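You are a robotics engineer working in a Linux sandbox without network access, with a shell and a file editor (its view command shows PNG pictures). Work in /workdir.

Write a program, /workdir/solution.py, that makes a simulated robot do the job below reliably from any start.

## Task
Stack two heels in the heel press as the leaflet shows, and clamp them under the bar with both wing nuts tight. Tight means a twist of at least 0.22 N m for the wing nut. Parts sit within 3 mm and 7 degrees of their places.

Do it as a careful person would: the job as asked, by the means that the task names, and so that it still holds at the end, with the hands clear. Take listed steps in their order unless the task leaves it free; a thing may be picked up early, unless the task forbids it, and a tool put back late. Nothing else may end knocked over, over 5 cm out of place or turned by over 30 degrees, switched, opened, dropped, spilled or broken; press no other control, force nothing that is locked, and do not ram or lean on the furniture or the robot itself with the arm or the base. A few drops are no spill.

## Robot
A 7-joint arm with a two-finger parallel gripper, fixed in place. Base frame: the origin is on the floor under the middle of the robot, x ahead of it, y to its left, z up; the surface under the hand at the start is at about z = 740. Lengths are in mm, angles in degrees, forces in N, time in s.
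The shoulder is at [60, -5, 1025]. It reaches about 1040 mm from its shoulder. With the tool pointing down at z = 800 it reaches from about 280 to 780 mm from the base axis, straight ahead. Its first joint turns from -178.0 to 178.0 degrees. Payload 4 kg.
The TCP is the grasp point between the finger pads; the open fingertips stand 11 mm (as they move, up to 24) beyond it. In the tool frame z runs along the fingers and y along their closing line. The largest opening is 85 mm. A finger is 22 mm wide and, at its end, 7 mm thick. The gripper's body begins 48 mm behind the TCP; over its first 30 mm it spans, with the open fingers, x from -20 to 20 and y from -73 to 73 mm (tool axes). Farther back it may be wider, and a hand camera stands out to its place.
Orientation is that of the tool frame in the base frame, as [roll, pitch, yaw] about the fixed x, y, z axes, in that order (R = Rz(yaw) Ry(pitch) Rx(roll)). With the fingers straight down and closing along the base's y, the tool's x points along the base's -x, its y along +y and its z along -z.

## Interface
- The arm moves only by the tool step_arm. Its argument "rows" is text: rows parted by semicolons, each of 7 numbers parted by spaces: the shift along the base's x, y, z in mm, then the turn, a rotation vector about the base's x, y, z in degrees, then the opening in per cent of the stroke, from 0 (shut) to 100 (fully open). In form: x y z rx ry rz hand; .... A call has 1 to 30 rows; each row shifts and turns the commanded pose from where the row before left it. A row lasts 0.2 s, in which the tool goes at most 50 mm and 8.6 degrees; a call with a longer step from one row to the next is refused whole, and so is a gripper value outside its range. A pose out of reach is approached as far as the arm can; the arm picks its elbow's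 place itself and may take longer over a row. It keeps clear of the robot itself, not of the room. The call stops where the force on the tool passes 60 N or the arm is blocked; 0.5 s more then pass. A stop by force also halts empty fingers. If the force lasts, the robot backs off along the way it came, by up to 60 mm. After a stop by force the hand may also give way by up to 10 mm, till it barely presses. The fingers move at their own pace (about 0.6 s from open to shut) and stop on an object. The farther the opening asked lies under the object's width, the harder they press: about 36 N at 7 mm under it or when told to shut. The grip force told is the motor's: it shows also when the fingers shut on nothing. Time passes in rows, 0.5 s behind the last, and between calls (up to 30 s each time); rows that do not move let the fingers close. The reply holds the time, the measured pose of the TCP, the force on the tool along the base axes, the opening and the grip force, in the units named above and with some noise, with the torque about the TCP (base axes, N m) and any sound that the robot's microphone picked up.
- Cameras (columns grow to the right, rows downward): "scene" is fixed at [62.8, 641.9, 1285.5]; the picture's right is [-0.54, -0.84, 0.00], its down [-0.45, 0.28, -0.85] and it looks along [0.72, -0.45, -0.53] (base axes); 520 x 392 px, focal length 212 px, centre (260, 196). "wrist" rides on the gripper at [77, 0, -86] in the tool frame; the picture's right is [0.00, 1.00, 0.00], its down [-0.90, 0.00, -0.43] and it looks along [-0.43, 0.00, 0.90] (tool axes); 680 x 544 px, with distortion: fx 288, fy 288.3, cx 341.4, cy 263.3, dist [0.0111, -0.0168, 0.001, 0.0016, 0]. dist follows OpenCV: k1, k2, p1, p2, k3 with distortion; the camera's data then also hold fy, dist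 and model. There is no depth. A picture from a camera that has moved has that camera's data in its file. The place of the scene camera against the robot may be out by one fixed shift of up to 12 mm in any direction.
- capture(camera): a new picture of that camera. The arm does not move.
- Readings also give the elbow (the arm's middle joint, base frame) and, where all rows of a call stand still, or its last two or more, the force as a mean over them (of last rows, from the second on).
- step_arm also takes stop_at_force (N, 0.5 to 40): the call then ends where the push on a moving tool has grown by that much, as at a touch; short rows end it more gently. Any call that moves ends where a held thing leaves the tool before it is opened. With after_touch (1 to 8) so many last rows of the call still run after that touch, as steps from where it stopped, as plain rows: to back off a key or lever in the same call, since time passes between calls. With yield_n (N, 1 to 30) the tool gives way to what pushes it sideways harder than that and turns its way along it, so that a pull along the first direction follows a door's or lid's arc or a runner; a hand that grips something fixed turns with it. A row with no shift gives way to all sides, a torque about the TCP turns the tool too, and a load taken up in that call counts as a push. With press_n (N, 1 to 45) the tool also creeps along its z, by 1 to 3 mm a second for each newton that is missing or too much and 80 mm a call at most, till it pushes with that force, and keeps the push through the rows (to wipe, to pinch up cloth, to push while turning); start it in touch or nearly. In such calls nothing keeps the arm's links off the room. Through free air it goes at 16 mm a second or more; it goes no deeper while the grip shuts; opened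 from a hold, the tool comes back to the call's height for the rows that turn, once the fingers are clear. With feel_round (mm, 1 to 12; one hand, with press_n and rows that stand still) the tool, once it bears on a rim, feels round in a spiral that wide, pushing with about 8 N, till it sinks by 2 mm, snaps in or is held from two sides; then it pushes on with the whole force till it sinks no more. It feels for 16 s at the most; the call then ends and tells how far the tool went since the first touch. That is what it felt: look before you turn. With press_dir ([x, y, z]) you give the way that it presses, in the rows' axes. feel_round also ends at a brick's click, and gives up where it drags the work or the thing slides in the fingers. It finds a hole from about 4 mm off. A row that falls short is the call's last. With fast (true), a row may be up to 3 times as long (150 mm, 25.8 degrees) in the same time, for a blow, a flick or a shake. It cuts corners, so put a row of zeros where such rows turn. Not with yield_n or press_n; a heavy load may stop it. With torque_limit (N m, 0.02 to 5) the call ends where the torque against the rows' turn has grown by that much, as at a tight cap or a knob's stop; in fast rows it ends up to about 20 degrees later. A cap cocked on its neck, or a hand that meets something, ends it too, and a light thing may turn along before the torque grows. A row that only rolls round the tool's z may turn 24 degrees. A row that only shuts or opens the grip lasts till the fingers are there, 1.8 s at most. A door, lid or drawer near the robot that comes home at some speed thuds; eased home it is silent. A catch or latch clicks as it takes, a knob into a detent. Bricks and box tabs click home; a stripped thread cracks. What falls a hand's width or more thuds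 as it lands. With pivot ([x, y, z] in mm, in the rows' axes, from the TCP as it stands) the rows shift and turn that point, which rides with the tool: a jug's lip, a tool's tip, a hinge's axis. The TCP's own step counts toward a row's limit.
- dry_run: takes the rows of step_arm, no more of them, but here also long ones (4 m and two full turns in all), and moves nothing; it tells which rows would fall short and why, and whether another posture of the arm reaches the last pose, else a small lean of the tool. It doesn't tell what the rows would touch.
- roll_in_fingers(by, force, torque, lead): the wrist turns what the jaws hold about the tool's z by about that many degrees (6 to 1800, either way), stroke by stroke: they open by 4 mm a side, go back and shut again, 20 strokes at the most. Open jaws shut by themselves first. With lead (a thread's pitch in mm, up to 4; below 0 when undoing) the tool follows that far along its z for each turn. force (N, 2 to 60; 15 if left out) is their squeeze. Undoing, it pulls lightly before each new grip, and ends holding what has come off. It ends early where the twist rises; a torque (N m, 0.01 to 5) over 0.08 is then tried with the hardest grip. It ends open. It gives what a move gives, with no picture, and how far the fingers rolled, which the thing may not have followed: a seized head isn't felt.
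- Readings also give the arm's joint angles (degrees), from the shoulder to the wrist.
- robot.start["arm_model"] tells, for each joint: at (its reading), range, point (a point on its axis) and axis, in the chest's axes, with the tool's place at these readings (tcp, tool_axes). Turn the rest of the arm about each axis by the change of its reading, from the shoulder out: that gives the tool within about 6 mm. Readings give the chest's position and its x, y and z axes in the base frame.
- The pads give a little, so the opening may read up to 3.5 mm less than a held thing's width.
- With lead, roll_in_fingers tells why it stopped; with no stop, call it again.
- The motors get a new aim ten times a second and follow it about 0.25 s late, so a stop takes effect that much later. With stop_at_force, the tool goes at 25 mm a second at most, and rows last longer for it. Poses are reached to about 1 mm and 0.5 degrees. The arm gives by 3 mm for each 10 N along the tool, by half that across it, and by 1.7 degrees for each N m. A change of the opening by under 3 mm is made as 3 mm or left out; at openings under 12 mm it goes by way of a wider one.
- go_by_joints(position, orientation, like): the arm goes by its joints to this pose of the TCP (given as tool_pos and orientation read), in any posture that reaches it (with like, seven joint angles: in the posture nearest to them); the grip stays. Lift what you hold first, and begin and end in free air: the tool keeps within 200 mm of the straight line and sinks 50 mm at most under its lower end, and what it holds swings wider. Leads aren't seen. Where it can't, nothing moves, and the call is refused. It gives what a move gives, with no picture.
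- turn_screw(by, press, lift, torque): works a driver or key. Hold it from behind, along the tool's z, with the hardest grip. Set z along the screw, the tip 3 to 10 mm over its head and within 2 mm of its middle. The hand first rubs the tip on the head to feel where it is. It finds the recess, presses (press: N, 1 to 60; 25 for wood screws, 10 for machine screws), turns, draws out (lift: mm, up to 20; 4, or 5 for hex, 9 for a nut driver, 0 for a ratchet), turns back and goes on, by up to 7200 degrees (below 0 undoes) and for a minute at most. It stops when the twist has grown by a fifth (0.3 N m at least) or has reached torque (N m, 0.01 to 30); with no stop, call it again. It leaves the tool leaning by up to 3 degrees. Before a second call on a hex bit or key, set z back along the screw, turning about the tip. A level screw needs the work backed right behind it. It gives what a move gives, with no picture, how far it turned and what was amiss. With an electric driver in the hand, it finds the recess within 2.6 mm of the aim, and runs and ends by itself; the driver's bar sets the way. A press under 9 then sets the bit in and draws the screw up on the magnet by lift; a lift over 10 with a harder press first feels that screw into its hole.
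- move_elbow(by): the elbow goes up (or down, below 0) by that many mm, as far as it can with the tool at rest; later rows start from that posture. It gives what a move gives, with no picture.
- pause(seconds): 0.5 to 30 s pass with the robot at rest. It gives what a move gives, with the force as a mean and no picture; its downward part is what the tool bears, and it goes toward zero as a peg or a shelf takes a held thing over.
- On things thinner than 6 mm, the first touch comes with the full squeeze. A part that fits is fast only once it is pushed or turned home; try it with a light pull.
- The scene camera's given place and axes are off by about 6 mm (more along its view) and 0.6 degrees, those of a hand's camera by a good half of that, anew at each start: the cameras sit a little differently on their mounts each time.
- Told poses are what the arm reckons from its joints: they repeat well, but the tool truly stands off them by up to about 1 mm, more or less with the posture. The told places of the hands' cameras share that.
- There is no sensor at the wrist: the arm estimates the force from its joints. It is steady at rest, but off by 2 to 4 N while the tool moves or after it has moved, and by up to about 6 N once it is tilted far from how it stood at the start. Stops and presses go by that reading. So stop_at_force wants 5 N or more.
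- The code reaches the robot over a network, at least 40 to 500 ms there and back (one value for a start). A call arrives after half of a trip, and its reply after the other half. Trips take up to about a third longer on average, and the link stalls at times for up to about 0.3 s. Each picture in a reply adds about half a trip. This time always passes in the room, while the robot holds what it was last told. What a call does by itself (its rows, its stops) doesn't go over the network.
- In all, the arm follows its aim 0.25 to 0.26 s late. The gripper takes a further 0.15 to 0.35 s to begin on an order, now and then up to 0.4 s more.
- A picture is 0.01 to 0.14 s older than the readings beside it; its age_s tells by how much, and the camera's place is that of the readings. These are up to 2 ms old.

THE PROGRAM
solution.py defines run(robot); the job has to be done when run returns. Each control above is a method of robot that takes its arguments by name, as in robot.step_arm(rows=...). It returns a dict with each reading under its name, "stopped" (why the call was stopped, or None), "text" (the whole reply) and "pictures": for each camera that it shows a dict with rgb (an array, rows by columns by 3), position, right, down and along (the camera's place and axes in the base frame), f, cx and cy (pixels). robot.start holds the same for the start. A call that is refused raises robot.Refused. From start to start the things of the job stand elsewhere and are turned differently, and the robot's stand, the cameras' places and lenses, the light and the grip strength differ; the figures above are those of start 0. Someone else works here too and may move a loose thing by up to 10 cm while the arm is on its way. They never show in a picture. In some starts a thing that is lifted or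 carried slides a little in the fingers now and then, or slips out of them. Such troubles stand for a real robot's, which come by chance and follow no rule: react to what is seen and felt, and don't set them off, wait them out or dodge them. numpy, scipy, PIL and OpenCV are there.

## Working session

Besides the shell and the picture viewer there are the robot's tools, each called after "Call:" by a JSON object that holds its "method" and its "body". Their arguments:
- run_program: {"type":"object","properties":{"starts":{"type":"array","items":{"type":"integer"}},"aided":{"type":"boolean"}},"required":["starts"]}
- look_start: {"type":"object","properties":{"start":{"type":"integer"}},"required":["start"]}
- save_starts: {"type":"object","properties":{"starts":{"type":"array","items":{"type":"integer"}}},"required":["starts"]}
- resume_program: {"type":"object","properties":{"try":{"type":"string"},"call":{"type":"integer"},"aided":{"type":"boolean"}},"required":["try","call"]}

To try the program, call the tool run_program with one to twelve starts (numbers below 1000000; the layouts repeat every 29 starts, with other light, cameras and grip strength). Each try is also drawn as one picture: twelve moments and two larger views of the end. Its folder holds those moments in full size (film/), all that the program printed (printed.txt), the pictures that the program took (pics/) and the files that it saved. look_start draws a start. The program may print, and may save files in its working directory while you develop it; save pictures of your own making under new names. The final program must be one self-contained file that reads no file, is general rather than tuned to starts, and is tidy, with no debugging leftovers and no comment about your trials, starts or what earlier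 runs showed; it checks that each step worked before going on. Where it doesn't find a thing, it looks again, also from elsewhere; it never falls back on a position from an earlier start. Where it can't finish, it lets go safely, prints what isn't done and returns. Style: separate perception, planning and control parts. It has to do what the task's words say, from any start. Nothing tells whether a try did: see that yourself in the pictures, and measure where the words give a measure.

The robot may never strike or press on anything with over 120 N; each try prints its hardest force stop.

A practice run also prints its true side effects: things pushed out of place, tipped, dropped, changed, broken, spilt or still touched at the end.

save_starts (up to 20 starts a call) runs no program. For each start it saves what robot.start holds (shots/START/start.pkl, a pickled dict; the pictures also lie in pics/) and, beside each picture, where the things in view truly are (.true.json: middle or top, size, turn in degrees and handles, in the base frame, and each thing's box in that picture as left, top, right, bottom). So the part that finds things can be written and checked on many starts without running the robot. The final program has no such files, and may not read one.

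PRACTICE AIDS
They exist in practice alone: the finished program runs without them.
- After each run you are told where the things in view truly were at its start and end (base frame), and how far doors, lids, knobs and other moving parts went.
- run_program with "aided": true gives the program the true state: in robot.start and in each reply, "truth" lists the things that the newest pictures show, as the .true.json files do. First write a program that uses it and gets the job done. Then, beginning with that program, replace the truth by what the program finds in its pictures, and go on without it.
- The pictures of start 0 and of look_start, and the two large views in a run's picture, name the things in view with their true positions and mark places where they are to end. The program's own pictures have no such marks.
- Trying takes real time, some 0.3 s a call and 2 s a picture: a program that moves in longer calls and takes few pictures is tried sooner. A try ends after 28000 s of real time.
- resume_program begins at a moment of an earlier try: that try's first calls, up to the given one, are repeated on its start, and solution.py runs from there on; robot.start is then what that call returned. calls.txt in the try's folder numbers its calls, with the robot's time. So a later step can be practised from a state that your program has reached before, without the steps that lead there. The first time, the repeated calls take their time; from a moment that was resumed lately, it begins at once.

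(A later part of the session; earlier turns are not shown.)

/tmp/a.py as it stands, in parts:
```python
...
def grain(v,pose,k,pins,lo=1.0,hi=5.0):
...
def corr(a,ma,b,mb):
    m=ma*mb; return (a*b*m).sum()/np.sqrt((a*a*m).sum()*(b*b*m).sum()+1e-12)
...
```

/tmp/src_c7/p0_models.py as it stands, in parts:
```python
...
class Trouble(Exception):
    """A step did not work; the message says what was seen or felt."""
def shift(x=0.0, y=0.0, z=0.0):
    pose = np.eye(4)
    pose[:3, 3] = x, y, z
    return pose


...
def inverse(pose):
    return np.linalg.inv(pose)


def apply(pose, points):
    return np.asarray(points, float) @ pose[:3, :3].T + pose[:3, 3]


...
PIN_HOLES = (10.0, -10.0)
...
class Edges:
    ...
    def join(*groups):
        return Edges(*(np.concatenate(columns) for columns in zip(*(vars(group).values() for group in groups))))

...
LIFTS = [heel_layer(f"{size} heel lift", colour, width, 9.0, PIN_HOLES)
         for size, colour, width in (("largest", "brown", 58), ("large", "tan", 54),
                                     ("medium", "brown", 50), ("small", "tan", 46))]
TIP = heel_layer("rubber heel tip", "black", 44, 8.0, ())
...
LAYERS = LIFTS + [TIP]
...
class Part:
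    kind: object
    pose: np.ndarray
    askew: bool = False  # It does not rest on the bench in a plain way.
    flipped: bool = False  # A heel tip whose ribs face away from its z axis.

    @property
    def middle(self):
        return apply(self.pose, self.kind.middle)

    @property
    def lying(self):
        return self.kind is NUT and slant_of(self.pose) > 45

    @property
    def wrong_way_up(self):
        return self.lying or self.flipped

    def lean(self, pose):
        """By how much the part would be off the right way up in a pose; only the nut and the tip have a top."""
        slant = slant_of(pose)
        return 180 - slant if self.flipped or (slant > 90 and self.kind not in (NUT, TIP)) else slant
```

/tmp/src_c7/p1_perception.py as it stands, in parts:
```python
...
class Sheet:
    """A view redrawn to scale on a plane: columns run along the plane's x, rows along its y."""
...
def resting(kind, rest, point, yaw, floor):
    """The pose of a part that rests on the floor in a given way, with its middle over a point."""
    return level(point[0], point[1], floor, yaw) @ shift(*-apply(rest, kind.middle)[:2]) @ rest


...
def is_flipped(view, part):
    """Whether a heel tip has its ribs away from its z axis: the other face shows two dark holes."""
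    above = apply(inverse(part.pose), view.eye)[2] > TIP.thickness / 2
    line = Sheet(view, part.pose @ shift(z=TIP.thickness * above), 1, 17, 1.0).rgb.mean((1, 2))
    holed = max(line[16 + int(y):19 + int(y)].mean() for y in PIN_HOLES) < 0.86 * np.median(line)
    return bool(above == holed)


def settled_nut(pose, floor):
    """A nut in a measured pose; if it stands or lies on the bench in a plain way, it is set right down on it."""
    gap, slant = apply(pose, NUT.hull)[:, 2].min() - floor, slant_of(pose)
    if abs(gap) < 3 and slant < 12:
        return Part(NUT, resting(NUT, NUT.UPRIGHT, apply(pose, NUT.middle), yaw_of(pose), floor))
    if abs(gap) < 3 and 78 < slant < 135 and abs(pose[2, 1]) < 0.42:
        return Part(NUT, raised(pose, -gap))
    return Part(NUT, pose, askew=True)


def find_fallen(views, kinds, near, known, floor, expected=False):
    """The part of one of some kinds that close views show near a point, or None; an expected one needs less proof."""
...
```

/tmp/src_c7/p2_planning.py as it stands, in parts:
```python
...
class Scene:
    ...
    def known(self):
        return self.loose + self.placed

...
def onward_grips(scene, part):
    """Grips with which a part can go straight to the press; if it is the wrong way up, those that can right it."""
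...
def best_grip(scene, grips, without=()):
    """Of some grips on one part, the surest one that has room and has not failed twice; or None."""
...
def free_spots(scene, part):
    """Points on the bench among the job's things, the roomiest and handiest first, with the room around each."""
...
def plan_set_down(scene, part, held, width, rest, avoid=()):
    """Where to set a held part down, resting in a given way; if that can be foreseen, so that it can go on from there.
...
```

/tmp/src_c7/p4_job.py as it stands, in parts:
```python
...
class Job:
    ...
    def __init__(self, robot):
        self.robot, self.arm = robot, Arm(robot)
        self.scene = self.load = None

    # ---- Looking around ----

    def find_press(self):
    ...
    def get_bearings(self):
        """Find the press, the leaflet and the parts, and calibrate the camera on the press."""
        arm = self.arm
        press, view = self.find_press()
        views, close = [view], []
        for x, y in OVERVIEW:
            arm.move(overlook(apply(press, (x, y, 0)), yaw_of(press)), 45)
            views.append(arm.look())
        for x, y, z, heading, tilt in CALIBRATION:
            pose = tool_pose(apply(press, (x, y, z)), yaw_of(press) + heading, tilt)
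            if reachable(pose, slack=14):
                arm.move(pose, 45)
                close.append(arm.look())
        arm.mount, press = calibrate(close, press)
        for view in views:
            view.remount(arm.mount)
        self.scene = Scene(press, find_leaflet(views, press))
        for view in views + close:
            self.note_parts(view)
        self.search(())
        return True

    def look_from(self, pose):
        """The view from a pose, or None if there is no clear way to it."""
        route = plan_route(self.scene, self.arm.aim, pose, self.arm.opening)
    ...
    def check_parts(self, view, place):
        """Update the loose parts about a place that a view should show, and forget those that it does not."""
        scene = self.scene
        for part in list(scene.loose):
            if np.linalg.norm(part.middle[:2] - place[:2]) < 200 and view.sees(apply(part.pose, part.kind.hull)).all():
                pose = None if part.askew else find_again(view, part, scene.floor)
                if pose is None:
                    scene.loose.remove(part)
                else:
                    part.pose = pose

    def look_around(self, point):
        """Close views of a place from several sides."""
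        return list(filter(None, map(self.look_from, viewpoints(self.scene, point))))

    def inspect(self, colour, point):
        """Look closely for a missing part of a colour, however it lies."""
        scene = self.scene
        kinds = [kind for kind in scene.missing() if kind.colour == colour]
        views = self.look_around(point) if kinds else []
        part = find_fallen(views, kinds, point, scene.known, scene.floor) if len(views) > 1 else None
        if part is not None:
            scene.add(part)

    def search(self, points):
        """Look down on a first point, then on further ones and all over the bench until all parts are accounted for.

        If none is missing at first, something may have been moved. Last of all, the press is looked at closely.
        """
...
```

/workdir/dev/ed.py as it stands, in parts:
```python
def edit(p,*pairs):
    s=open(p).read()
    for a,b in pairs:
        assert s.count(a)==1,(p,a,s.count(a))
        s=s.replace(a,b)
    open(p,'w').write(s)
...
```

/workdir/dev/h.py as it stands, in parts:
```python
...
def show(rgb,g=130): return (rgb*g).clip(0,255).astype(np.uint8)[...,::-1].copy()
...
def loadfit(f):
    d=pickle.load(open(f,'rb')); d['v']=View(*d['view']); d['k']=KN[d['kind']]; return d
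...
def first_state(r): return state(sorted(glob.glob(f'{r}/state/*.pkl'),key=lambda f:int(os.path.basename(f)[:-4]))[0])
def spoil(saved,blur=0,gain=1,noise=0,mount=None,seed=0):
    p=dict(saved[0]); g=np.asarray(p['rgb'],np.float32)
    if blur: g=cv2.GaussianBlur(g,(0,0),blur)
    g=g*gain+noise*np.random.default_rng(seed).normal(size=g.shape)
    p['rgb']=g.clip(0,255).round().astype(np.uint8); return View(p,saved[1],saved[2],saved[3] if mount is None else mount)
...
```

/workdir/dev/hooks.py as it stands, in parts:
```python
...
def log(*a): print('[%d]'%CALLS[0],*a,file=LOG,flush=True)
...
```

```bash
cd /workdir; cat src/p2_planning.py
```

```text
# ======================================================================================
# Planning
# ======================================================================================

UPPER_ARM, FOREARM, WRIST_TO_TCP = 420.8, 314.4, 309.5
ROAMING_Z = 1080.0
HOPELESS = 30.0  # The doubt of a grip that cannot do what it is meant for.


def arm_demands(tool):
    """What a tool pose asks of the arm with its elbow up: stretch, joints 1, 2 and 4, the wrist's bend and twist."""
    wrist = apply(tool, (0, 0, -WRIST_TO_TCP)) - SHOULDER
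    span = np.linalg.norm(wrist)
    q1 = np.degrees(np.arctan2(wrist[1], wrist[0]))
    q4 = np.arccos(np.clip((span ** 2 - UPPER_ARM ** 2 - FOREARM ** 2) / (2 * UPPER_ARM * FOREARM), -1, 1))
    q2 = np.degrees(np.arccos(wrist[2] / span) - np.arcsin(np.clip(FOREARM * np.sin(q4) / span, -1, 1)))
    forearm = (turn(z=q1) @ turn(y=q2 + np.degrees(q4)))[:3, 2]
    bend = np.degrees(np.arccos(np.clip(forearm @ tool[:3, 2], -1, 1)))
    return span, q1, q2, np.degrees(q4), bend, wrap(yaw_of(tool @ DOWN) - q1)


def twist_of(tool):
    return arm_demands(tool)[5]


def reachable(tool, slack=0.0):
    span, *_, bend, twist = arm_demands(tool)
    return 295 - slack < span < UPPER_ARM + FOREARM - 14 + slack and bend < 102 + slack and abs(twist) < 150 + slack


def strain(tool):
    """How far a pose is from the arm's easiest: about 1 for a quarter turn of the wrist."""
    span, *_, bend, twist = arm_demands(tool)
    return (twist / 90) ** 2 + (max(0, bend - 60) / 30) ** 2 + (max(0, span - 680) / 40) ** 2


def posture(tool):
    """Joint angles, with the elbow up, for a pose in which the fingers point about downward."""
    _, q1, q2, q4, bend, twist = arm_demands(tool)
    return [q1, q2, 0.0, q4, 0.0, bend, twist]


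def between(start, goal, stride=35.0, swing=7.5, laps=0):
    """Poses along a straight line, the last being the goal; laps adds whole turns about the vertical."""
    yaw = wrap(yaw_of(goal) - yaw_of(start)) + 360 * laps
    lean = difference(start, turn(z=-yaw) @ goal)[3:]
    count = max(1, int(np.ceil(max(distance(start, goal) / stride, (abs(yaw) + np.linalg.norm(lean)) / swing))))
    poses = []
    for share in np.arange(1, count + 1) / count:
        pose = turn(z=share * yaw) @ turn(*(share * lean)) @ start
        pose[:3, 3] = (1 - share) * start[:3, 3] + share * goal[:3, 3]
        poses.append(pose)
    return poses


def azimuth(point):
    return float(np.degrees(np.arctan2(point[1] - SHOULDER[1], point[0] - SHOULDER[0])))


def overlook(point, heading=None, height=ROAMING_Z):
    """A high pose in reach from which the camera looks down on a place on the bench."""
    outward = azimuth(point)
    heading = outward if heading is None else heading
    for back in range(0, 900, 15):
        pose = level(point[0], point[1], 0, outward) @ shift(x=-back)
        pose = tool_pose(apply(level(*pose[:3, 3], heading), (-70, 0, height)), heading, 18)
        if reachable(pose):
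            return pose
    return tool_pose(apply(level(*SHOULDER[:2], 0, outward), (450, 0, ROAMING_Z)), outward, 18)


def press_points():
    posts = [((STUD_X, y, 0), 4.0, STUD_HEIGHT) for y in STUD_PLACES]
    posts += [((0, y + hole, 0), 2.0, PIN_HEIGHT) for y in HEEL_PLACES for hole in PIN_HOLES]
    grid = np.meshgrid(*(np.linspace(-half, half, int(half // 3)) for half in PLATE[1]), 0)
    top = np.stack(grid, -1).reshape(-1, 3)
    walls = [along_polygon(PLATE, 6.0)[0] - (0, 0, z) for z in np.linspace(0, PLATE_HEIGHT, 4)]
    return np.concatenate([top, *walls] + [circle(foot, radius, 6)[0] + (0, 0, z) for foot, radius, height in posts
                                           for z in np.linspace(0, height, 12)])


def leaflet_points():
    half, depth, height = LEAFLET
    along, across = (grid.ravel() for grid in np.meshgrid(np.linspace(0, 2, 39), np.linspace(-half, half, 29)))
    return np.c_[along * depth, across, height * (1 - abs(along - 1))]


class Scene:
    """What is known of the bench: the press, the leaflet, the parts, and points that the bench is known to bear."""

    def __init__(self, press, leaflet):
        self.press, self.leaflet = press, leaflet
        self.floor = press[2, 3] - PLATE_HEIGHT
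        self.loose, self.placed, self.failures = [], [], []
        self.footing = apply(press, np.c_[PLATE, np.zeros(4)])[:, :2]
        self.fixed = [(apply(press, press_points()), 0.0)]
        if leaflet is not None:
            self.fixed.append((apply(leaflet, leaflet_points()), 8.0))

    def add(self, part):
        self.loose.append(part)
        self.footing = np.r_[self.footing, [part.middle[:2]]]

    @property
    def known(self):
        return self.loose + self.placed

    @property
    def travel_z(self):
        """The height at which the TCP passes over the studs, and over a nut that is on one."""
        return self.press[2, 3] + STUD_HEIGHT + 45 + 13 * any(part.kind is NUT for part in self.placed)

    def missing(self):
        """The kinds of which not all parts are accounted for."""
        known = [part.kind for part in self.known]
        return [kind for kind in KINDS if known.count(kind) < sum(step[0] is kind for step in STEPS)]

    def in_sight(self, eye, point, on_bench):
        """Whether a point is on the job's stretch of the bench and not behind the leaflet.

        For a point on the bench itself, neither the press nor what is in it may be in the way.
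        """
        x, y, _ = apply(inverse(self.press), point)
        ray = point + np.linspace(0, 1, 80)[:, None] * (eye - point)
        hidden = (np.abs(apply(inverse(self.press), ray)) < (*PLATE[1], 30)).all(1)
        hidden |= mismatch(ray, [self.press[:3, 3]] + [part.middle for part in self.placed]) < 22
        hidden &= on_bench
        if self.leaflet is not None:
            depth, across, z = apply(inverse(self.leaflet), ray).T
            hidden |= (abs(across) < LEAFLET[0]) & (z < LEAFLET[2] * (1 - abs(depth / LEAFLET[1] - 1)))
        return abs(y) < 570 and abs(x) < 380 and not hidden.any()

    def inland(self, point):
        """How far a point lies inside the stretch that the bench is known to bear."""
        return cv2.pointPolygonTest(cv2.convexHull(np.float32(self.footing)), np.float32(point[:2]).tolist(), True)

    def lies_free(self, part):
        """Whether a part is so far from other things that it cannot be leaning on them."""
        points = self.obstacles([part])
        return mismatch(apply(part.pose, part.kind.hull)[:, :2], points[points[:, 2] < self.floor + 25, :2]).min() > 3.5

    def fences(self):
        """Other people's things may stand to the left and right of the job's; the hand keeps out of there."""
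        across = apply(inverse(self.press), np.c_[self.footing, np.zeros(len(self.footing))])[:, 1]
        grid = np.meshgrid(np.arange(-300, 301, 15), (min(across.min(), -400) - 100, max(across.max(), 400) + 100),
                           np.arange(0, 181, 15))
        return apply(self.press, np.stack(grid, -1).reshape(-1, 3))

    def obstacles(self, without=()):
        """Points on things, each with the room to leave around it."""
        groups = self.fixed + [(self.fences(), 8.0)]
        groups += [(apply(part.pose, part.kind.shell), 0.0) for part in self.known if part not in without]
        return np.concatenate([np.c_[points, np.full(len(points), room)] for points, room in groups])

    def place_of(self, kind, side):
        """Where a part is to end, on the left (0) or the right (1) of the press."""
        if kind is NUT:
            return self.press @ shift(STUD_X, STUD_PLACES[side], STUD_HEIGHT)
        height = sum(layer.thickness for layer in LAYERS[:KINDS.index(kind)])
        return self.press @ (shift(STUD_X, 0, height) if kind is BAR else shift(0, HEEL_PLACES[side], height))


def clearance(tool, opening, obstacles, floor):
    """The least gap between the hand and things, less the room due; only the fingers' ends may come close."""
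    boxes = hand_boxes(round(opening))
    room = np.where(boxes[:, 1, 2] > fingertip_z(round(opening)) - 10, 0.0, 4.0)
    drop = np.minimum(boxes[:, 0] * tool[2, :3], boxes[:, 1] * tool[2, :3]).sum(1)
    heights = tool[2, 3] + drop - floor
    least = (heights - room)[(room > 0) | (heights < -1)].min()
    local = apply(inverse(tool), obstacles[:, :3])
    near = (np.abs(local[:, 0] - 25) < 115) & (np.abs(local[:, 1]) < 130) & (local[:, 2] < 60)
    if near.any():
        gaps = np.maximum(boxes[:, 0] - local[near, None], local[near, None] - boxes[:, 1]).clip(0)
        least = min(least, (np.linalg.norm(gaps, axis=2) - room - obstacles[near, 3:]).min())
    return least


@dataclass
class Grip:
    """The tool's pose for taking a part, how doubtful that grip is, and the opening to come down with.

    The rest is the attitude in which the part can be set down on the bench again; the way is for a drag.
    """
    part: Part
    pinch: Pinch
    tilt: float
    tool: np.ndarray
    doubt: float
    rest: np.ndarray
    opening: float = STROKE
    way: tuple = (0, 0, 0)

    @property
    def held(self):
        return inverse(self.tool) @ self.part.pose

    @property
    def manner(self):
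        return self.part.kind, self.pinch, self.tilt


def grip_on(part, pinch, tilt, floor):
    """The grip whose pads cover a pinch, with their lowest corner just off the floor.

    At a lying nut the corner goes right down, close under the wing tips; other pinches of it lie midway across the
    pads. Where one wing lies on the floor, only nearly upright fingers catch its tip.
    """
    point = apply(part.pose, pinch.point)
    height = point[2] - floor - (-0.5 if part.lying else 6.0 if part.kind is NUT else 0.9)
    sine, cosine = np.sin(np.radians(abs(tilt))), np.cos(np.radians(tilt))
    if not part.lying:
        inset = max(5.0, 11 - abs(tilt) / 5)
    else:
        inset = height / (sine + cosine) if pinch.fits_press else height / max(2 * sine, height / 11)
    depth = (height - inset * sine) / cosine
    tool = tool_pose(point, yaw_of(part.pose @ pinch.jaws), tilt)
    tool = tool @ shift(np.sign(tilt) * (11 - inset), 0, depth - fingertip_z(pinch.width))
    rest = inverse(level(*part.pose[:2, 3], floor, yaw_of(part.pose))) @ part.pose if part.lying else np.eye(4)
    misses = part.lying and abs(part.pose[2, 1]) > 0.2 and abs(tilt) > 12 and not pinch.rough
    return Grip(part, pinch, tilt, tool, pinch.doubt + abs(tilt) / 7 + HOPELESS * misses, rest)


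def room_at(scene, obstacles, tool, width):
    """The widest useful opening with which the hand can come down to a pose, and the gap left; or None."""
    if not (reachable(tool) and reachable(at_height(tool, scene.travel_z))):
        return None
    best = None
    for play in (7.0, 4.5, 2.5):
        wide = min(width + 2 * play, STROKE)
        gap = min(clearance(backed(tool, up), opening, obstacles, scene.floor)
                  for up, opening in ((0, wide), (0, width), (12, wide), (40, wide)))
        if gap > 1.2 and (best is None or min(gap, play) > best[1]):
            best = wide, min(gap, play)
        if gap > play:
            break
    return best


# The ways in which the hand can lean when it sets a part down.
ATTITUDES = np.array([turn(x=roll) @ tool_pose((0, 0, 0), 0, tilt)
                      for roll in (0, 40, -40) for tilt in range(-54, 63, 2)])


def righted(grip):
    """A grip with the rest that brings its part nearest to the right way up, as far as the hand can lean.

    A part that is let go with some lean drops the rest of the way; if the lean is too great, the doubt is too.
    """
    part, poses = grip.part, ATTITUDES @ grip.held
    leans = np.array([part.lean(pose) for pose in poses])
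    for index in np.argsort(leans + 25 * np.abs(ATTITUDES[:, 2, 1]) + 3 * ATTITUDES[:, 2, 2]):
        height = -apply(poses[index], part.kind.hull)[:, 2].min()
        tool = raised(ATTITUDES[index], height)
        if min(clearance(tool, grip.pinch.width + play, np.zeros((0, 4)), 0) for play in (0, 14)) > 5:
            share = leans[index] / (39 if part.kind is NUT else 62 if part.kind is BAR else 77)
            doubt = grip.doubt + 10 * share ** 2 + HOPELESS * (share > 1)
            return replace(grip, rest=raised(poses[index], height), doubt=doubt)
    return replace(grip, doubt=np.inf)


def onward_grips(scene, part):
    """Grips with which a part can go straight to the press; if it is the wrong way up, those that can right it."""
    if not part.wrong_way_up:
        return [grip_on(part, pinch, tilt, scene.floor) for pinch in part.kind.pinches if pinch.fits_press
                for tilt in ((0,) if part.kind is NUT else (0, 10))]
    tilts = (-30, -20, -10, 0, 20, 28, 35, 45, 55) if part.lying else (52, 58)
    grips = [righted(grip_on(part, pinch, tilt, scene.floor)) for pinch in part.kind.pinches[:4] for tilt in tilts]
    return [grip for grip in grips if grip.doubt < HOPELESS]


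def deepest_grips(scene, part, pinches):
    """Grips on a part in any attitude: for each pinch that is not too steep, each tilt and each offset, the deepest.

    The fingers can also take a nut's wings level, if they reach down to the lower one.
    """
    own = np.c_[apply(part.pose, part.kind.hull), np.zeros(len(part.kind.hull))]
    obstacles = scene.obstacles([part])
    obstacles = obstacles[np.linalg.norm(obstacles[:, :3] - part.middle, axis=1) < 330]
    rest = shift(*-part.pose[:2, 3], -own[:, 2].min()) @ part.pose
    for pinch, tilt, aside in itertools.product(pinches, (0, 15, -15, 30, -30, 45), (0, 4, -4, 8, -8)):
        jaws = part.pose @ pinch.jaws
        slope = np.degrees(np.arcsin(jaws[2, 1]))
        ways = [(slope, depth) for depth in (9, 7, 5, 3.8, 2) if abs(slope) < 45]
        if part.kind is NUT and 1 < abs(slope) < 25:
            ways.append((0, 7))
        for roll, depth in ways:
            tool = level(*jaws[:3, 3], yaw_of(jaws)) @ turn(x=roll) @ tool_pose((0, 0, 0), 0, tilt)
            tool = tool @ shift(aside, 0, depth - fingertip_z(pinch.width))
            if (clearance(tool, pinch.width + 5, obstacles, scene.floor) > 1.2
                    and clearance(tool, pinch.width + 12, own, 0) > 1.2):
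                doubt = pinch.doubt + (abs(tilt) + abs(slope)) / 10 + max(0, 5 - depth) + abs(aside) / 3
                yield Grip(part, pinch, tilt, tool, doubt, rest)
                break


def askew_grips(scene, part):
    """Grips with which a fallen part can be put on the bench."""
    return [righted(grip) for grip in deepest_grips(scene, part, part.kind.fallen_pinches)]


def rough_grips(scene, part):
    """Level grips across a whole part, in any direction; it turns in the fingers as they shut."""
    pinches = []
    for line in circle((0, 0, 0), 1, 24)[1] @ part.pose[:3, :3]:
        along = (part.kind.hull - part.kind.middle) @ line
        point = part.kind.middle + line * (along.max() + along.min()) / 2
        yaw, roll = np.degrees([np.arctan2(-line[0], line[1]), np.arcsin(line[2])])
        pinches.append(Pinch(tuple(point), yaw, np.ptp(along), np.ptp(along) / 8, roll=roll, rough=True))
    return list(deepest_grips(scene, part, [pinch for pinch in pinches if pinch.width < STROKE - 12]))


def ways_out(scene, part):
    """Straight ways along which a part meets nothing and gets more room, each with its gain; the best first.

    If there are ways that surely end where it can be gripped, only a few of those are given.
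    """
    obstacles, hull = scene.obstacles([part]), apply(part.pose, part.kind.hull)
    beside = (obstacles[:, 2] > hull[:, 2].min() + 2) & (obstacles[:, 2] < hull[:, 2].max() + 10)
    tree, lengths, ways = cKDTree(obstacles[beside, :2]), np.arange(0, 81, 5), []
    for direction in circle((0, 0, 0), 1, 24)[1]:
        gaps = np.array([tree.query(hull[:, :2] + length * direction[:2])[0].min() for length in lengths])
        inland = np.array([scene.inland(part.middle + length * direction) for length in lengths])
        free = np.cumprod((gaps > np.minimum(gaps[0] + lengths / 10, 6) - 1.5) & (inland > -30))
        gains = np.minimum(gaps, 70) - gaps[0] + 0.6 * np.minimum(inland, 0) - lengths / 10
        ways += [(gains[index], lengths[index] * direction) for index in (4, 7, 11, 16) if free[index]]
    ways.sort(key=lambda way: -way[0])

    def handy(way):
        return not part.askew and all(
            best_grip(scene, shifting_grips(scene, replace(part, pose=shift(*(share * way[1])) @ part.pose)), [part])
            for share in (0.75, 1))

    return list(itertools.islice(filter(handy, ways), 4)) or [way for way in ways if way[0] > 4]


def dragging_grips(scene, part):
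    """Poses in which the shut fingertips press on a part's top, to draw it out to where it has more room."""
    obstacles, ways, grips = scene.obstacles([part]), ways_out(scene, part), []
    points, (x, y, _) = apply(part.pose, part.kind.shell), apply(part.pose, part.kind.core)
    point = x, y, points[np.linalg.norm(points[:, :2] - (x, y), axis=1) < 16, 2].max()
    for heading, tilt in itertools.product(range(0, 360, 15), (0, 15, -15, 30, 45)):
        tool = tool_pose(point, azimuth(point) + heading, tilt) @ shift(11 * np.sign(tilt), 0, -fingertip_z(0))
        for gain, way in ways if room_at(scene, obstacles, tool, 0) else ():
            if all(room_at(scene, obstacles, shift(*(share * way)) @ tool, 0) for share in (0.3, 0.6, 1)):
                doubt = abs(tilt) / 3 - gain / 5
                grips.append(Grip(part, Pinch((0, 0, 0), 0, 0), tilt, tool, doubt, part.pose, way=way))
                break
    return grips


def shifting_grips(scene, part):
    """All grips with which a part can be moved to another place on the bench."""
    pinches = part.kind.pinches + (NUT.lying_pinches if part.lying else [])
    return [grip_on(part, pinch, tilt, scene.floor) for pinch in pinches for tilt in pinch.tilts]


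def best_grip(scene, grips, without=()):
    """Of some grips on one part, the surest one that has room and has not failed twice; or None."""
    best, best_score = None, -np.inf
    obstacles = scene.obstacles([*(grip.part for grip in grips), *without])
    for grip in grips:
        room, failures = room_at(scene, obstacles, grip.tool, grip.pinch.width), scene.failures.count(grip.manner)
        if room is not None and failures < 2 and reachable(hover_for(scene, grip.tool)):
            score = room[1] - grip.doubt - strain(grip.tool) - 3 * failures
            if score > best_score:
                best, best_score, grip.opening = grip, score, room[0]
    return best


def free_spots(scene, part):
    """Points on the bench among the job's things, the roomiest and handiest first, with the room around each."""
    x, y = (grid.ravel() for grid in np.meshgrid(np.arange(-260, 161, 20), np.arange(-440, 441, 20)))
    spots = apply(at_height(scene.press, scene.floor), np.c_[x, y, 0 * x])
    inside = np.array([scene.inland(spot) for spot in spots])
    room = cKDTree(scene.obstacles([part])[:, :2]).query(spots[:, :2])[0]
    reach = np.linalg.norm(spots[:, :2] - SHOULDER[:2], axis=1)
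    usable = (inside > 0) & (room > 40) & (reach > 360) & (reach < 690)
    score = np.minimum(room, 80) + np.minimum(inside, 40) - abs(reach - 520) / 8
    score -= np.linalg.norm(spots - part.middle, axis=1) / 25
    return spots[usable][np.argsort(-score[usable])]


def onward_effort(scene, part, pose):
    """How hard it would be to take a part on toward the press after it is let go in a pose; infinite without room."""
    there = Part(part.kind, pose)
    if part.kind is not NUT:
        flat = resting(part.kind, np.eye(4), there.middle, yaw_of(pose), scene.floor)
        there = Part(part.kind, flat, flipped=part.lean(pose) > 90)
    plain = [grip for grip in onward_grips(scene, there) if there.wrong_way_up or grip.tilt == 0]
    grip = best_grip(scene, plain, [part])
    return strain(grip.tool) + grip.doubt if grip and grip.opening > grip.pinch.width + 8 else np.inf


def plan_set_down(scene, part, held, width, rest, avoid=()):
    """Where to set a held part down, resting in a given way; if that can be foreseen, so that it can go on from there.

    Returns the part's pose and the opening for letting go, or None.
    """
    obstacles = scene.obstacles([part])
    tree = cKDTree(obstacles[:, :2])
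    spots = [spot for spot in free_spots(scene, part)[:150]
             if all(np.linalg.norm(spot[:2] - point[:2]) > 110 for point in avoid)]
    topples = part.askew and Part(part.kind, rest).lying
    for choosy, spot in itertools.product((False,) if topples else (True, False), spots):
        options = []
        for yaw in azimuth(spot) + np.arange(0, 360, 30):
            pose = resting(part.kind, rest, spot, yaw, scene.floor)
            tool = pose @ inverse(held)
            if reachable(tool) and tree.query(apply(pose, part.kind.hull)[:, :2])[0].min() > 15:
                room = room_at(scene, obstacles, raised(tool, 2), width)
                if room and room[1] > 4:
                    options.append((strain(tool) + (onward_effort(scene, part, pose) if choosy else 0), pose, room[0]))
        effort, *plan = min(options, key=lambda option: option[0], default=(np.inf,))
        if effort < np.inf:
            return plan
    return None


def viewpoints(scene, point):
    """Up to four poses from which the camera sees a place closely and from different sides."""
    frame, obstacles = level(point[0], point[1], scene.travel_z + 60, azimuth(point)), scene.obstacles()
    pairs = ((-40, 95, 18), (-180, -70, 18), (50, -80, 0), (-40, -160, 0), (-250, -110, 30), (130, -60, -10))
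    poses = [frame @ tool_pose((x, side * y, 0), 0, tilt) for x, y, tilt in pairs for side in (1, -1)]
    return [pose for pose in poses if reachable(pose) and clearance(pose, STROKE, obstacles, scene.floor) > 5][:4]


def hover_for(scene, tool):
    """A pose at travel height from which the camera has a clear view of what a grip aims at."""
    return at_height(tool @ shift(z=-110), scene.travel_z)


def plan_route(scene, start, goal, opening, load=None):
    """Poses that lead at travel height, or else higher, to above a goal, clear of things and within the joints' ranges.

    The load holds points of what is carried, in the tool frame.
    """
    obstacles = scene.obstacles()
    obstacles = obstacles[obstacles[:, 2] > scene.floor + 30]
    tree = cKDTree(obstacles[:, :3])

    def passable(poses):
        if not all(reachable(pose, slack=10) for pose in poses):
            return False
        return all(clearance(pose, opening, obstacles, scene.floor) > 0
                   and (load is None or tree.query(apply(pose, load))[0].min() > 6)
                   for a, b in zip(poses, poses[1:]) for pose in between(a, b, 12))

    def eased(pose, inward, upright):
        point = pose[:3, 3] - apply(turn(z=azimuth(pose[:3, 3])), (inward, 0, 0))
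        return tool_pose(point, yaw_of(pose @ DOWN)) if upright else shift(*(point - pose[:3, 3])) @ pose

    # Turning while tilted would flip the wrist, so the hand straightens up for the way.
    tilted = min(slant_of(start), slant_of(goal)) < 163 and np.linalg.norm(difference(start, goal)[3:]) > 20
    ways = sorted(itertools.product((0, 60, 130, 200), (0, 60, 130, 200), (1,) if tilted else (0, 1)), key=sum)
    for extra, (ins, outs, upright), bulge, laps in itertools.product((0, 50), ways, (False, True), (0, 1, -1)):
        first, last = (at_height(pose, max(pose[2, 3], scene.travel_z + extra)) for pose in (start, goal))
        a, b = eased(first, ins, upright), eased(last, outs, upright)
        middle = between(a, b, laps=laps)
        if bulge:
            middle = [on_arc(pose, a, b, (index + 1) / len(middle)) for index, pose in enumerate(middle)]
        poses = between(first, a) + middle + between(b, last)
        if passable(poses):
            return between(start, first) + poses
    return None


def on_arc(pose, start, goal, share):
    """A pose of a straight way, pushed out so that its distance from the shoulder changes evenly."""
    radii = [np.linalg.norm(each[:2, 3] - SHOULDER[:2]) for each in (pose, start, goal)]
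    outward = (1 - share) * radii[1] + share * radii[2] - radii[0]
    return shift(*apply(turn(z=azimuth(pose[:3, 3])), (outward, 0, 0))) @ pose


def screwed(pose, nut, angle):
    """A pose after it has followed a nut down its thread by an angle."""
    return shift(*nut[:2, 3], -LEAD * angle / 360) @ turn(z=-angle) @ shift(*-nut[:2, 3]) @ pose


def hub_grip(nut):
    """The tool's pose for turning a nut: the pads take its hub, and their edges drive the wings.

    Of the two such poses, it is the one that leaves the wrist more travel for screwing down.
    """
    point = apply(nut, (0, 0, NUT.LENGTH / 2 + fingertip_z(2 * NUT.RADIUS)))
    return max((tool_pose(point, yaw_of(nut) + yaw) for yaw in (90, -90)), key=lambda pose: wrap(twist_of(pose) + 45))


def moving_grips(scene, part):
    return (askew_grips if part.askew else shifting_grips)(scene, part)


def in_the_way(scene, part):
    """The loose parts that leave no room for the grip which a part would otherwise offer."""
    others = [other for other in scene.loose if other is not part]
    grip = best_grip(scene, moving_grips(scene, part), others)
    return [other for other in others if grip is not None and not room_at(
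        scene, scene.obstacles([part] + [each for each in others if each is not other]), grip.tool, grip.pinch.width)]


def next_grip(scene, kind):
    """The grip that brings the job on, and the family that it is of.

    What has fallen is put on the bench first. A part that cannot go to the press as it lies is moved to a handier
    place. If there is no room for that either, what is in the way is moved; or else the part is dragged out, or
    gripped roughly.
    """
    if all(part.kind is not kind for part in scene.loose):
        raise Trouble(f"no {kind.name} was found")
    fallen = sorted((part for part in scene.loose if part.askew), key=lambda part: -part.middle[2])
    parts = fallen or sorted((part for part in scene.loose if part.kind is kind), key=lambda part: part.wrong_way_up)
    choices = itertools.chain(((part, onward_grips) for part in parts if not part.askew),
                              ((part, moving_grips) for part in parts),
                              ((other, moving_grips) for part in parts for other in in_the_way(scene, part)),
                              ((part, family) for family in (dragging_grips, rough_grips) for part in parts))
    for part, family in choices:
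        grip = best_grip(scene, family(scene, part))
        if grip is not None:
            return grip, family
    raise Trouble(f"the fingers have no room at the {kind.name}")
```

```bash
cd /workdir; cat src/p3_control.py; cat dev/exp_slip.py; cat dev/build.sh dev/sum.sh dev/lg.sh
```

```text
# ======================================================================================
# Control
# ======================================================================================

class Arm:
    """Moves the tool through poses, works the fingers and takes pictures."""

    def __init__(self, robot):
        self.robot = robot
        self.mount = np.eye(4)
        self._read(robot.start)
        self.tool_from_camera = inverse(told_camera(robot.start["pictures"]["wrist"])) @ self.pose
        self.asked = min(self.opening, STROKE)
        self._lose_aim()

    def _read(self, reply):
        self.reply = reply
        self.pose = shift(*reply["tool_pos"])
        self.pose[:3, :3] = Rotation.from_euler("xyz", reply["orientation"], degrees=True).as_matrix()
        self.opening = float(reply["gripper_width"])
        self.joints = np.array(reply["joint angles"], float)

    def _call(self, control, **arguments):
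        try:
            self._read(control(**arguments))
        except self.robot.Refused as refusal:
            self._lose_aim()
            raise Trouble(f"the robot refused a move ({refusal})") from refusal

    def _lose_aim(self):
        """The commanded pose is not told; after a stop it is estimated anew from where the tool rests."""
        self.aim, self.landings = self.pose.copy(), 1

    def _send(self, poses, **options):
        """One call of step_arm; returns why it stopped, or None. The robot takes shifts in tenths of a mm."""
        rows = []
        for pose in poses:
            row = difference(self.aim, pose)
            row = np.r_[row[:3].round(1), row[3:].round(2)]
            self.aim = stepped(self.aim, row)
            rows.append(" ".join(f"{value:.2f}" for value in (*row, np.clip(100 * self.asked / STROKE, 0, 100))))
        self._call(self.robot.step_arm, rows=";".join(rows), **options)
        if self.reply["stopped"]:
            self._lose_aim()
        return self.reply["stopped"]

    def travel(self, poses):
        """Go through poses in free air and come to rest."""
        poses = poses + poses[-1:] * 2
        for first in range(0, len(poses), 30):
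            stopped = self._send(poses[first:first + 30])
            error = difference(self.aim, self.pose)
            if stopped or np.linalg.norm(error[:3]) > 6 or np.linalg.norm(error[3:]) > 3:
                self._lose_aim()
                raise Trouble(f"the arm did not get through ({stopped or 'it fell short'})")
        self.landings += 1
        self.aim = stepped(self.aim, error / min(self.landings, 12))

    def move(self, goal, stride=35.0):
        self.travel(between(self.aim, goal, stride))

    def feel(self, goal, force, stride=2.5):
        """Go slowly straight to a pose, ending early at a touch; returns how far short the tool stayed."""
        poses = between(self.aim, goal, stride)
        for first in range(0, len(poses), 30):
            if self._send(poses[first:first + 30], stop_at_force=force):
                break
        return self.pose[2, 3] - goal[2, 3]

    def work_fingers(self, opening):
        if abs(opening - self.asked) > 0.5:
            self.asked = opening
            self._send([self.aim])

    def settle(self):
        """Stand still till the fingers have come to rest."""
        self._send([self.aim] * 4)

    def twist(self, poses, torque):
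        """Turn through up to 30 poses, until the torque has grown by an amount; returns whether it did."""
        stopped = self._send(poses, torque_limit=torque)
        if stopped and "torque" not in stopped:
            raise Trouble(f"the wrist did not get round ({stopped})")
        return bool(stopped)

    def lean(self, by):
        """Shift the commanded pose up or down while the tool is held fast, so that it pulls or pushes."""
        self._send([raised(self.aim, by)] * 3)

    def raise_elbow(self):
        self._call(self.robot.move_elbow, by=400)
        self._lose_aim()

    @property
    def holds_something(self):
        return self.opening > self.asked + 3.5

    @property
    def wrist_flipped(self):
        return self.joints[5] < 0 and slant_of(self.pose) > 160

    def swing_to(self, goal):
        """Go by joints, high above the bench, into the posture with the elbow up; failing that, go straight."""
        angles = Rotation.from_matrix(goal[:3, :3]).as_euler("xyz", degrees=True)
        try:
            self._call(self.robot.go_by_joints, position=goal[:3, 3].tolist(), orientation=angles.tolist(),
                       like=[float(q) for q in posture(goal)])
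            self._lose_aim()
        except Trouble:
            self.move(goal)

    def look(self):
        picture = self.robot.capture(camera="wrist")["pictures"]["wrist"]
        return View(picture, told_camera(picture) @ self.tool_from_camera, self.opening, self.mount)

# deliberate drops while carrying
_go=Job.go_over; RNG=[None]; DROPS=[0]; PD={'brown':.13,'tan':.13,'black':.35,'metal':.35,'brass':.25}
def _go_over(self,goal):
    if RNG[0] is None: RNG[0]=np.random.default_rng(int(abs(self.scene.press[0,3]*1000+self.scene.press[1,3]*77)))
    load,arm=self.load,self.arm
    if load is not None and DROPS[0]<4 and distance(arm.aim,at_height(goal,arm.aim[2,3]))>60 and RNG[0].random()<PD[load.part.kind.colour]:
        route=plan_route(self.scene,arm.aim,goal,arm.opening,apply(load.held,load.part.kind.hull))
        if route:
            n=min(len(route),max(1,int(len(route)*RNG[0].uniform(.15,1.05)))); DROPS[0]+=1
            arm.travel(route[:n]); a=arm.asked
            log('DEV DROP',load.part.kind.name,apply(inverse(self.scene.press),arm.pose[:3,3]).round())
            arm.work_fingers(min(85,load.pinch.width+12)); arm.work_fingers(a)
            arm.travel(route[n-1:n+3]); raise Trouble('dev drop')
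    return _go(self,goal)
Job.go_over=_go_over
#!/bin/bash
cd /workdir; cat src/p*.py "$@" > solution.py; python3 -c "import ast;ast.parse(open('solution.py').read())"
#!/bin/bash
# sum.sh RUNPREFIX : one line per recovery
for r in /workdir/runs/$1_*; do echo "== ${r##*/}"; grep -h "BUG\|TROUBLE in \(advance\|recover\|tighten\|get_b\)\|inspect\|askew.*pinch\|flipped.*pinch\|UNFLIP\|DRAG\|DEV" $r/log.txt | grep -v "dev drop" | sed 's/TROUBLE in advance/T/; s/ heel lift//; s/the arm did not get through (stopped in//; s/: the held thing left.*/ SLIP/; s/(array(\[[^]]*\]),//; s/\[ *[-0-9.]* \+[-0-9.]* \+[-0-9.]* *\]//; s/  */ /g; s/rubber heel //; s/the fingers did not shut on the/NOSHUT/; s/ as they should//; s/ pinch.*//' | tr -d "'" | tr '\n' ';' | cut -c1-${2:-900}; echo; done
#!/bin/bash
# lg.sh run from to
awk -v a=$2 -v b=$3 '{n=substr($1,2)+0; if(n>=a&&n<=b)print}' /workdir/runs/$1/log.txt | sed 's/ heel lift//; s/ T \[[^]]*\]//; s/ joints.*//; s/  */ /g; s/\[ /[/g; s/the fingers did not shut/NOSHUT/' | cut -c1-150
```

```bash
cd /workdir; for r in runs/*; do n=$(ls $r/fits/*_rest.pkl 2>/dev/null | wc -l); [ $n -gt 3 ] && echo -n "${r#runs/}:$n "; done; echo; df -h /workdir | tail -1; cat > /tmp/b.py <<'E'
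__name__='x'
exec(open('/tmp/a.py').read())
for r in sorted(glob.glob('runs/03[06]_*')+glob.glob('runs/029_*')):
    S=M=None; out=[]
    for f in sorted(glob.glob(f'{r}/fits/*_rest.pkl')):
        try: d=loadfit(f)
        except Exception as e: continue
        if d['k'] not in LIFTS or d['pose'] is None: continue
        g,m=grain(d['v'],d['pose'],d['k'],False,.7,3)
        dist=np.linalg.norm(d['v'].eye-d['pose'][:3,3])
        if S is None: S,M=g.copy(),m.copy(); out.append('%s ref %d'%(d['kind'][:2],dist)); continue
        c=corr(g,m,S/np.maximum(M,1),np.float32(M>0))
        out.append('%s %.2f %d'%(d['kind'][:2],c,dist))
        if c>.35: S+=g; M+=m
    print(r[5:],' | '.join(out))
E
python /tmp/b.py
```

```text
008_start0:13 009_start0:16 021_start0:18 021_start1:26 025_start2:27 025_start3:19 025_start4:17 025_start5:54 026_start10:17 026_start11:19 026_start12:18 026_start2:16 026_start6:18 026_start7:18 026_start8:16 026_start9:21 027_start13:11 027_start14:13 027_start15:13 027_start16:7 027_start17:7 027_start18:10 028_start13:20 028_start14:19 028_start15:23 028_start16:28 029_start15:26 029_start16:24 029_start17:26 029_start18:23 029_start19:21 029_start2:30 030_start29:25 030_start30:27 030_start32:15 030_start33:22 030_start34:14 030_start42:28 033_start33:4 034_start33:5 036_start35:26 036_start36:35 036_start38:24 036_start39:43 036_start61:19 036_start62:24 036_start63:24 
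/dev/vda        252G   11G   71G  13% /
029_start15 la ref 229 | la 0.81 229 | la 0.83 228 | la 0.92 228 | la 0.92 229 | la 0.95 228 | me 0.91 228 | me 0.92 229 | me 0.87 232 | me 0.81 228 | me 0.91 231 | me 0.92 229 | sm 0.90 228 | sm 0.88 227
029_start16 la ref 224 | la 0.85 223 | la 0.81 223 | la 0.88 224 | la 0.95 223 | me 0.93 223 | me 0.92 224 | sm 0.91 228 | sm 0.92 223 | sm 0.95 234 | sm 0.94 223
029_start17 la ref 223 | la 0.84 222 | la 0.87 223 | la 0.83 223 | la 0.92 232 | la 0.94 221 | me 0.89 223 | me 0.03 222 | me 0.93 243 | me 0.88 223 | me 0.09 224 | me 0.05 227 | me 0.02 222 | sm 0.89 220 | sm 0.92 221
029_start18 la ref 232 | la 0.74 231 | la 0.82 231 | la 0.84 230 | me 0.83 230 | me 0.75 231 | sm 0.89 230 | sm 0.84 229
029_start19 la ref 225 | la 0.80 227 | la 0.79 224 | la 0.92 225 | me 0.91 224 | me 0.80 229 | me 0.86 224 | sm 0.91 224 | sm 0.95 224
029_start2 la ref 230 | la 0.91 230 | la 0.90 229 | la 0.91 233 | la 0.95 229 | me 0.90 229 | me 0.94 230 | me 0.93 231 | sm 0.91 229 | sm 0.93 229 | sm 0.95 230 | sm 0.04 229
030_start29 la ref 222 | la 0.54 222 | la 0.55 227 | la 0.54 223 | la 0.72 221 | la 0.75 222 | la 0.75 223 | la 0.78 220 | la 0.06 221 | me 0.59 222 | me 0.59 226 | me 0.59 222 | sm 0.79 221 | sm 0.80 221 | sm 0.80 221 | sm 0.83 223
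030_start30 la ref 232 | la 0.94 234 | la 0.96 233 | la 0.91 243 | la 0.93 232 | la 0.91 231 | la 0.94 231 | la 0.87 231 | me 0.92 232 | me 0.91 237 | me 0.91 232 | sm 0.95 233 | sm 0.91 231 | sm 0.93 234
030_start32 la ref 218 | la 0.84 220 | la 0.82 218 | la 0.92 218 | me 0.85 218 | me 0.87 217 | sm 0.93 219 | sm 0.93 218
030_start33 la ref 220 | la 0.64 221 | la 0.74 219 | la 0.79 219 | me 0.70 222 | me 0.67 220 | sm 0.88 220 | sm 0.83 219 | sm 0.89 219
030_start34 la ref 220 | la 0.74 220 | la 0.79 221 | la 0.76 219 | la 0.03 218 | me 0.78 220 | me 0.75 223 | me 0.85 219 | sm 0.91 218 | sm 0.88 219 | sm 0.94 240 | sm 0.88 219
030_start42 la ref 223 | la 0.56 227 | la 0.58 223 | la 0.54 225 | la 0.72 223 | la 0.82 222 | la 0.80 222 | la 0.75 225 | la 0.79 222 | me 0.65 224 | me 0.69 222 | me 0.70 222 | me 0.84 256 | me 0.71 222 | sm 0.87 222 | sm 0.85 223
036_start35 la ref 224 | la 0.86 224 | la 0.90 223 | la 0.84 224 | la 0.85 234 | la 0.86 222 | me 0.86 223 | me 0.84 225 | me 0.76 223 | sm 0.93 222 | sm 0.80 222
036_start36 la ref 227 | la 0.71 228 | la 0.85 226 | la 0.84 226 | me 0.58 229 | me 0.84 227 | sm 0.88 226 | sm 0.89 226 | sm 0.92 226 | sm 0.90 226 | sm 0.84 226 | sm 0.86 230 | sm 0.92 226
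036_start37 
036_start38 la ref 232 | la 0.76 227 | la 0.85 246 | la 0.87 226 | la 0.84 227 | la 0.88 227 | me 0.83 228 | me 0.86 227 | sm 0.92 226 | sm 0.94 226 | sm 0.92 226
036_start39 la ref 229 | la 0.80 229 | la 0.85 226 | la 0.90 246 | la 0.91 229 | la 0.88 227 | me 0.76 227 | me 0.83 226 | sm 0.92 226 | sm 0.92 226
036_start61 la ref 223 | la 0.81 226 | la 0.77 223 | la 0.89 222 | me 0.84 223 | me 0.87 223 | sm 0.92 223 | sm 0.92 223 | sm 0.90 225
036_start62 la ref 228 | la 0.54 230 | la 0.74 227 | la 0.71 228 | me 0.64 228 | me 0.66 233 | me 0.70 228 | me 0.71 230 | sm 0.84 227 | sm 0.83 227
036_start63 la ref 222 | la 0.82 221 | la 0.88 223 | la 0.86 222 | la 0.82 223 | la 0.80 220 | la 0.07 221 | me 0.82 222 | me 0.76 226 | me 0.92 221 | sm 0.93 221 | sm 0.93 241 | sm 0.89 220
```

```bash
cd /workdir; cat > /tmp/e.py <<'E'
exec(open('dev/ed.py').read())
edit('src/p0_models.py',
('''    flipped: bool = False  # A heel tip whose ribs face away from its z axis.
''','''    flipped: bool = False  # A heel's layer whose top faces away from its z axis.
    tracked: bool = False  # It has been known all along, so it cannot have turned over.
'''),
('''        """By how much the part would be off the right way up in a pose; only the nut and the tip have a top."""
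''','''        """By how much the part would be off the right way up in a pose; either face does until the top is known."""
'''))
edit('src/p1_perception.py',
('''def settled_nut(pose, floor):''','''def grain_of(view, part):
    """The fine pattern on a lift's upper face, drawn in the lift's frame; it is 0 where that face does not show."""
    sheet = Sheet(view, part.pose @ shift(8, 0, part.kind.thickness), 34, 34, 0.5)
    x, y, _ = np.moveaxis(apply(inverse(part.pose), sheet.points), -1, 0)
    outline = np.int32((part.kind.outline - (x[0, 0], y[0, 0])) / sheet.step)
    face = cv2.erode(cv2.fillPoly(np.zeros(x.shape, np.float32), [outline], 1), np.ones((11, 11)))
    face *= sheet.seen & (np.hypot(x, abs(y) - PIN_HOLES[0]) > 5)
    light = face * np.log(sheet.rgb.mean(2) + 0.02)
    fine, broad = (cv2.GaussianBlur(light, (0, 0), blur) / (cv2.GaussianBlur(face, (0, 0), blur) + 1e-6)
                   for blur in (1.4, 6))
    return face * np.tanh((fine - broad) / 0.015)


def grains_differ(a, b):
    """Whether two patterns are unlike where both are known."""
    return bool((a * b).sum() < 0.25 * np.sqrt((a * a * (b != 0)).sum() * (b * b * (a != 0)).sum()))


def settled_nut(pose, floor):'''))
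edit('src/p4_job.py',
('''        self.scene = self.load = None

''','''        self.scene = self.load = None
        self.top_grain = 0.0

'''),
('''        self.search(())
        return True
''','''        self.search(())
        for part in self.scene.loose:
            part.tracked = True
        return True
'''),
('''            part.pose = pose
            part.flipped = part.kind is TIP and is_flipped(view, part)
            return
        views, others = [view] + self.look_around(part.middle), [other for other in scene.known if other is not part]
        found = find_fallen(views, [part.kind], part.middle, others, scene.floor, expected=True)
        if found is None:
            scene.loose.remove(part)
            raise Trouble(f"the {part.kind.name} is not where it was seen")
        vars(part).update(vars(found))
''','''            part.pose = pose
            part.flipped = part.kind is TIP and is_flipped(view, part)
        else:
            views, others = [view] + self.look_around(part.middle), [each for each in scene.known if each is not part]
            found = find_fallen(views, [part.kind], part.middle, others, scene.floor, expected=True)
            if found is None:
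                scene.loose.remove(part)
                raise Trouble(f"the {part.kind.name} is not where it was seen")
            vars(part).update(vars(found))
        if part.kind in LIFTS and not part.askew:
            self.check_grain(view, part)

    def check_grain(self, view, part):
        """All lifts are laid out with the same grain on top; one that was lost and shows another has turned over."""
        grain = grain_of(view, part)
        part.flipped = not part.tracked and grains_differ(grain, self.top_grain)
        if not part.flipped:
            self.top_grain = self.top_grain + grain
'''))
E
python /tmp/e.py; cat > dev/t_grain.py <<'E'
exec(open('dev/h.py').read())
def cc(a,b): return (a*b).sum()/np.sqrt((a*a*(b!=0)).sum()*(b*b*(a!=0)).sum())
noise=float(sys.argv[1]); gain=float(sys.argv[2]); blur=float(sys.argv[3]); A=[]
for r in sorted(glob.glob('runs/03[06]_*')+glob.glob('runs/02[689]_*')+glob.glob('runs/042_*')):
    S=0.; out=[]
    for n,f in enumerate(sorted(glob.glob(f'{r}/fits/*_rest.pkl') if '042' not in r else [])):
        try: d=loadfit(f)
        except Exception as e: continue
        if d['k'] not in LIFTS or d['pose'] is None: continue
        v=spoil(d['view'],blur,gain,noise,seed=n)
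        g=grain_of(v,Part(d['k'],d['pose']))
        if np.any(S): A.append(cc(g,S))
        if not grains_differ(g,S): S=S+g
A=np.sort(A); print(len(A),A[:30])
E
python dev/t_grain.py 0 1 0; python dev/t_grain.py 2 .8 0;  python dev/t_grain.py 0 1.25 .8
```

```text
315 [0.02 0.02 0.03 0.04 0.04 0.06 0.07 0.08 0.49 0.5  0.51 0.52 0.54 0.54 0.55 0.56 0.56 0.57 0.58 0.58 0.58 0.6  0.6  0.6  0.61 0.62 0.64 0.64 0.65 0.65]
315 [0.01 0.01 0.01 0.02 0.04 0.06 0.07 0.08 0.44 0.46 0.49 0.49 0.5  0.51 0.52 0.53 0.53 0.53 0.55 0.55 0.56 0.56 0.57 0.57 0.59 0.59 0.6  0.6  0.61 0.62]
315 [-0.01 -0.01 -0.   -0.    0.01  0.05  0.05  0.07  0.53  0.54  0.56  0.56  0.56  0.57  0.57  0.57  0.58  0.59  0.6   0.6   0.6   0.61  0.63  0.63  0.64  0.65  0.65  0.67
  0.67  0.67]
```

```bash
cd /workdir; grep -n "grain\|tracked" src/*.py; awk 'length>120{print FILENAME": "FNR}' src/*.py; ls -d runs/04* | tail -3; cat dev/exp_nuts.py
```

```text
src/p0_models.py:409:    tracked: bool = False  # It has been known all along, so it cannot have turned over.
src/p1_perception.py:527:def grain_of(view, part):
src/p1_perception.py:540:def grains_differ(a, b):
src/p4_job.py:37:        self.top_grain = 0.0
src/p4_job.py:78:            part.tracked = True
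src/p4_job.py:207:            self.check_grain(view, part)
src/p4_job.py:209:    def check_grain(self, view, part):
src/p4_job.py:210:        """All lifts are laid out with the same grain on top; one that was lost and shows another has turned over."""
src/p4_job.py:211:        grain = grain_of(view, part)
src/p4_job.py:212:        part.flipped = not part.tracked and grains_differ(grain, self.top_grain)
src/p4_job.py:214:            self.top_grain = self.top_grain + grain
runs/042_start92
runs/042_start94
runs/042_start99

# nut-only practice: stand up, take, drop, find again
RNG=np.random.default_rng(5)
def _drop(self,place):
    sc,arm=self.scene,self.arm
    spots=[s for s in free_spots(sc,self.load.part)[:120] if sc.inland(s)>45] or free_spots(sc,self.load.part)[:3]
    s=spots[RNG.integers(len(spots))]
    t=tool_pose(np.r_[s[:2],sc.floor+RNG.uniform(75,120)],azimuth(s)+RNG.uniform(-60,60),RNG.choice([0,35,50,-35]))
    if not reachable(t) or clearance(t,60,sc.obstacles(),sc.floor)<5: t=tool_pose(np.r_[s[:2],sc.floor+120],azimuth(s))
    self.go_over(t); arm.move(t); log('DEV DROP'); self.let_go(60); self.search([s])
Job.start_nut=_drop
def run(robot):
    job=Job(Proxy(robot))
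    try:
        job.persist(job.get_bearings,3)
        for i in range(6): job.persist(functools.partial(job.advance,NUT,0),14)
        job.withdraw(); print('all cycles done')
    except Exception: log(traceback.format_exc()); print(traceback.format_exc()[-300:])
```

```bash
cd /workdir; cat > /tmp/c.py <<'E'
exec(open('dev/h.py').read())
j,a=first_state('runs/042_start39'); sc=j['scene']
for k in LAYERS:
    p=[p for p in sc.loose if p.kind is k][0]
    spot=free_spots(sc,p)[0]
    out=[]
    for yaw in range(0,360,45):
        q=Part(k,resting(k,np.eye(4),spot,yaw,sc.floor),flipped=True)
        g=best_grip(sc,onward_grips(sc,q),[p])
        if g is None: out.append('-'); continue
        pl=plan_set_down(sc,q,g.held,g.pinch.width,g.rest) if yaw%90==0 else True
        out.append('t%d p%d lean%.0f%s'%(g.tilt,g.pinch.yaw,q.lean(g.rest),'' if pl else ' NOSPOT'))
    print(k.name,out)
E
time python /tmp/c.py
```

```text
largest heel lift ['t58 p90 lean74', 't58 p0 lean72', 't58 p0 lean72', 't58 p-90 lean74', 't58 p-90 lean74', 't58 p180 lean74', 't58 p180 lean74', 't58 p90 lean74']
large heel lift ['-', 't58 p0 lean72', '-', 't58 p-90 lean74', '-', 't58 p180 lean74', '-', 't58 p90 lean74']
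medium heel lift ['t58 p90 lean74', 't58 p0 lean72', 't58 p0 lean72', 't58 p-90 lean74', 't58 p-90 lean74', 't58 p180 lean76', 't58 p180 lean76', 't58 p90 lean74']
small heel lift ['t58 p90 lean74', '-', 't58 p0 lean74', '-', 't58 p-90 lean74', '-', 't58 p180 lean76', '-']
rubber heel tip ['t58 p90 lean74', '-', 't58 p0 lean74', '-', 't58 p-90 lean74', '-', 't58 p180 lean76', '-']
real	0m2.786s
user	0m2.735s
sys	0m0.107s
```

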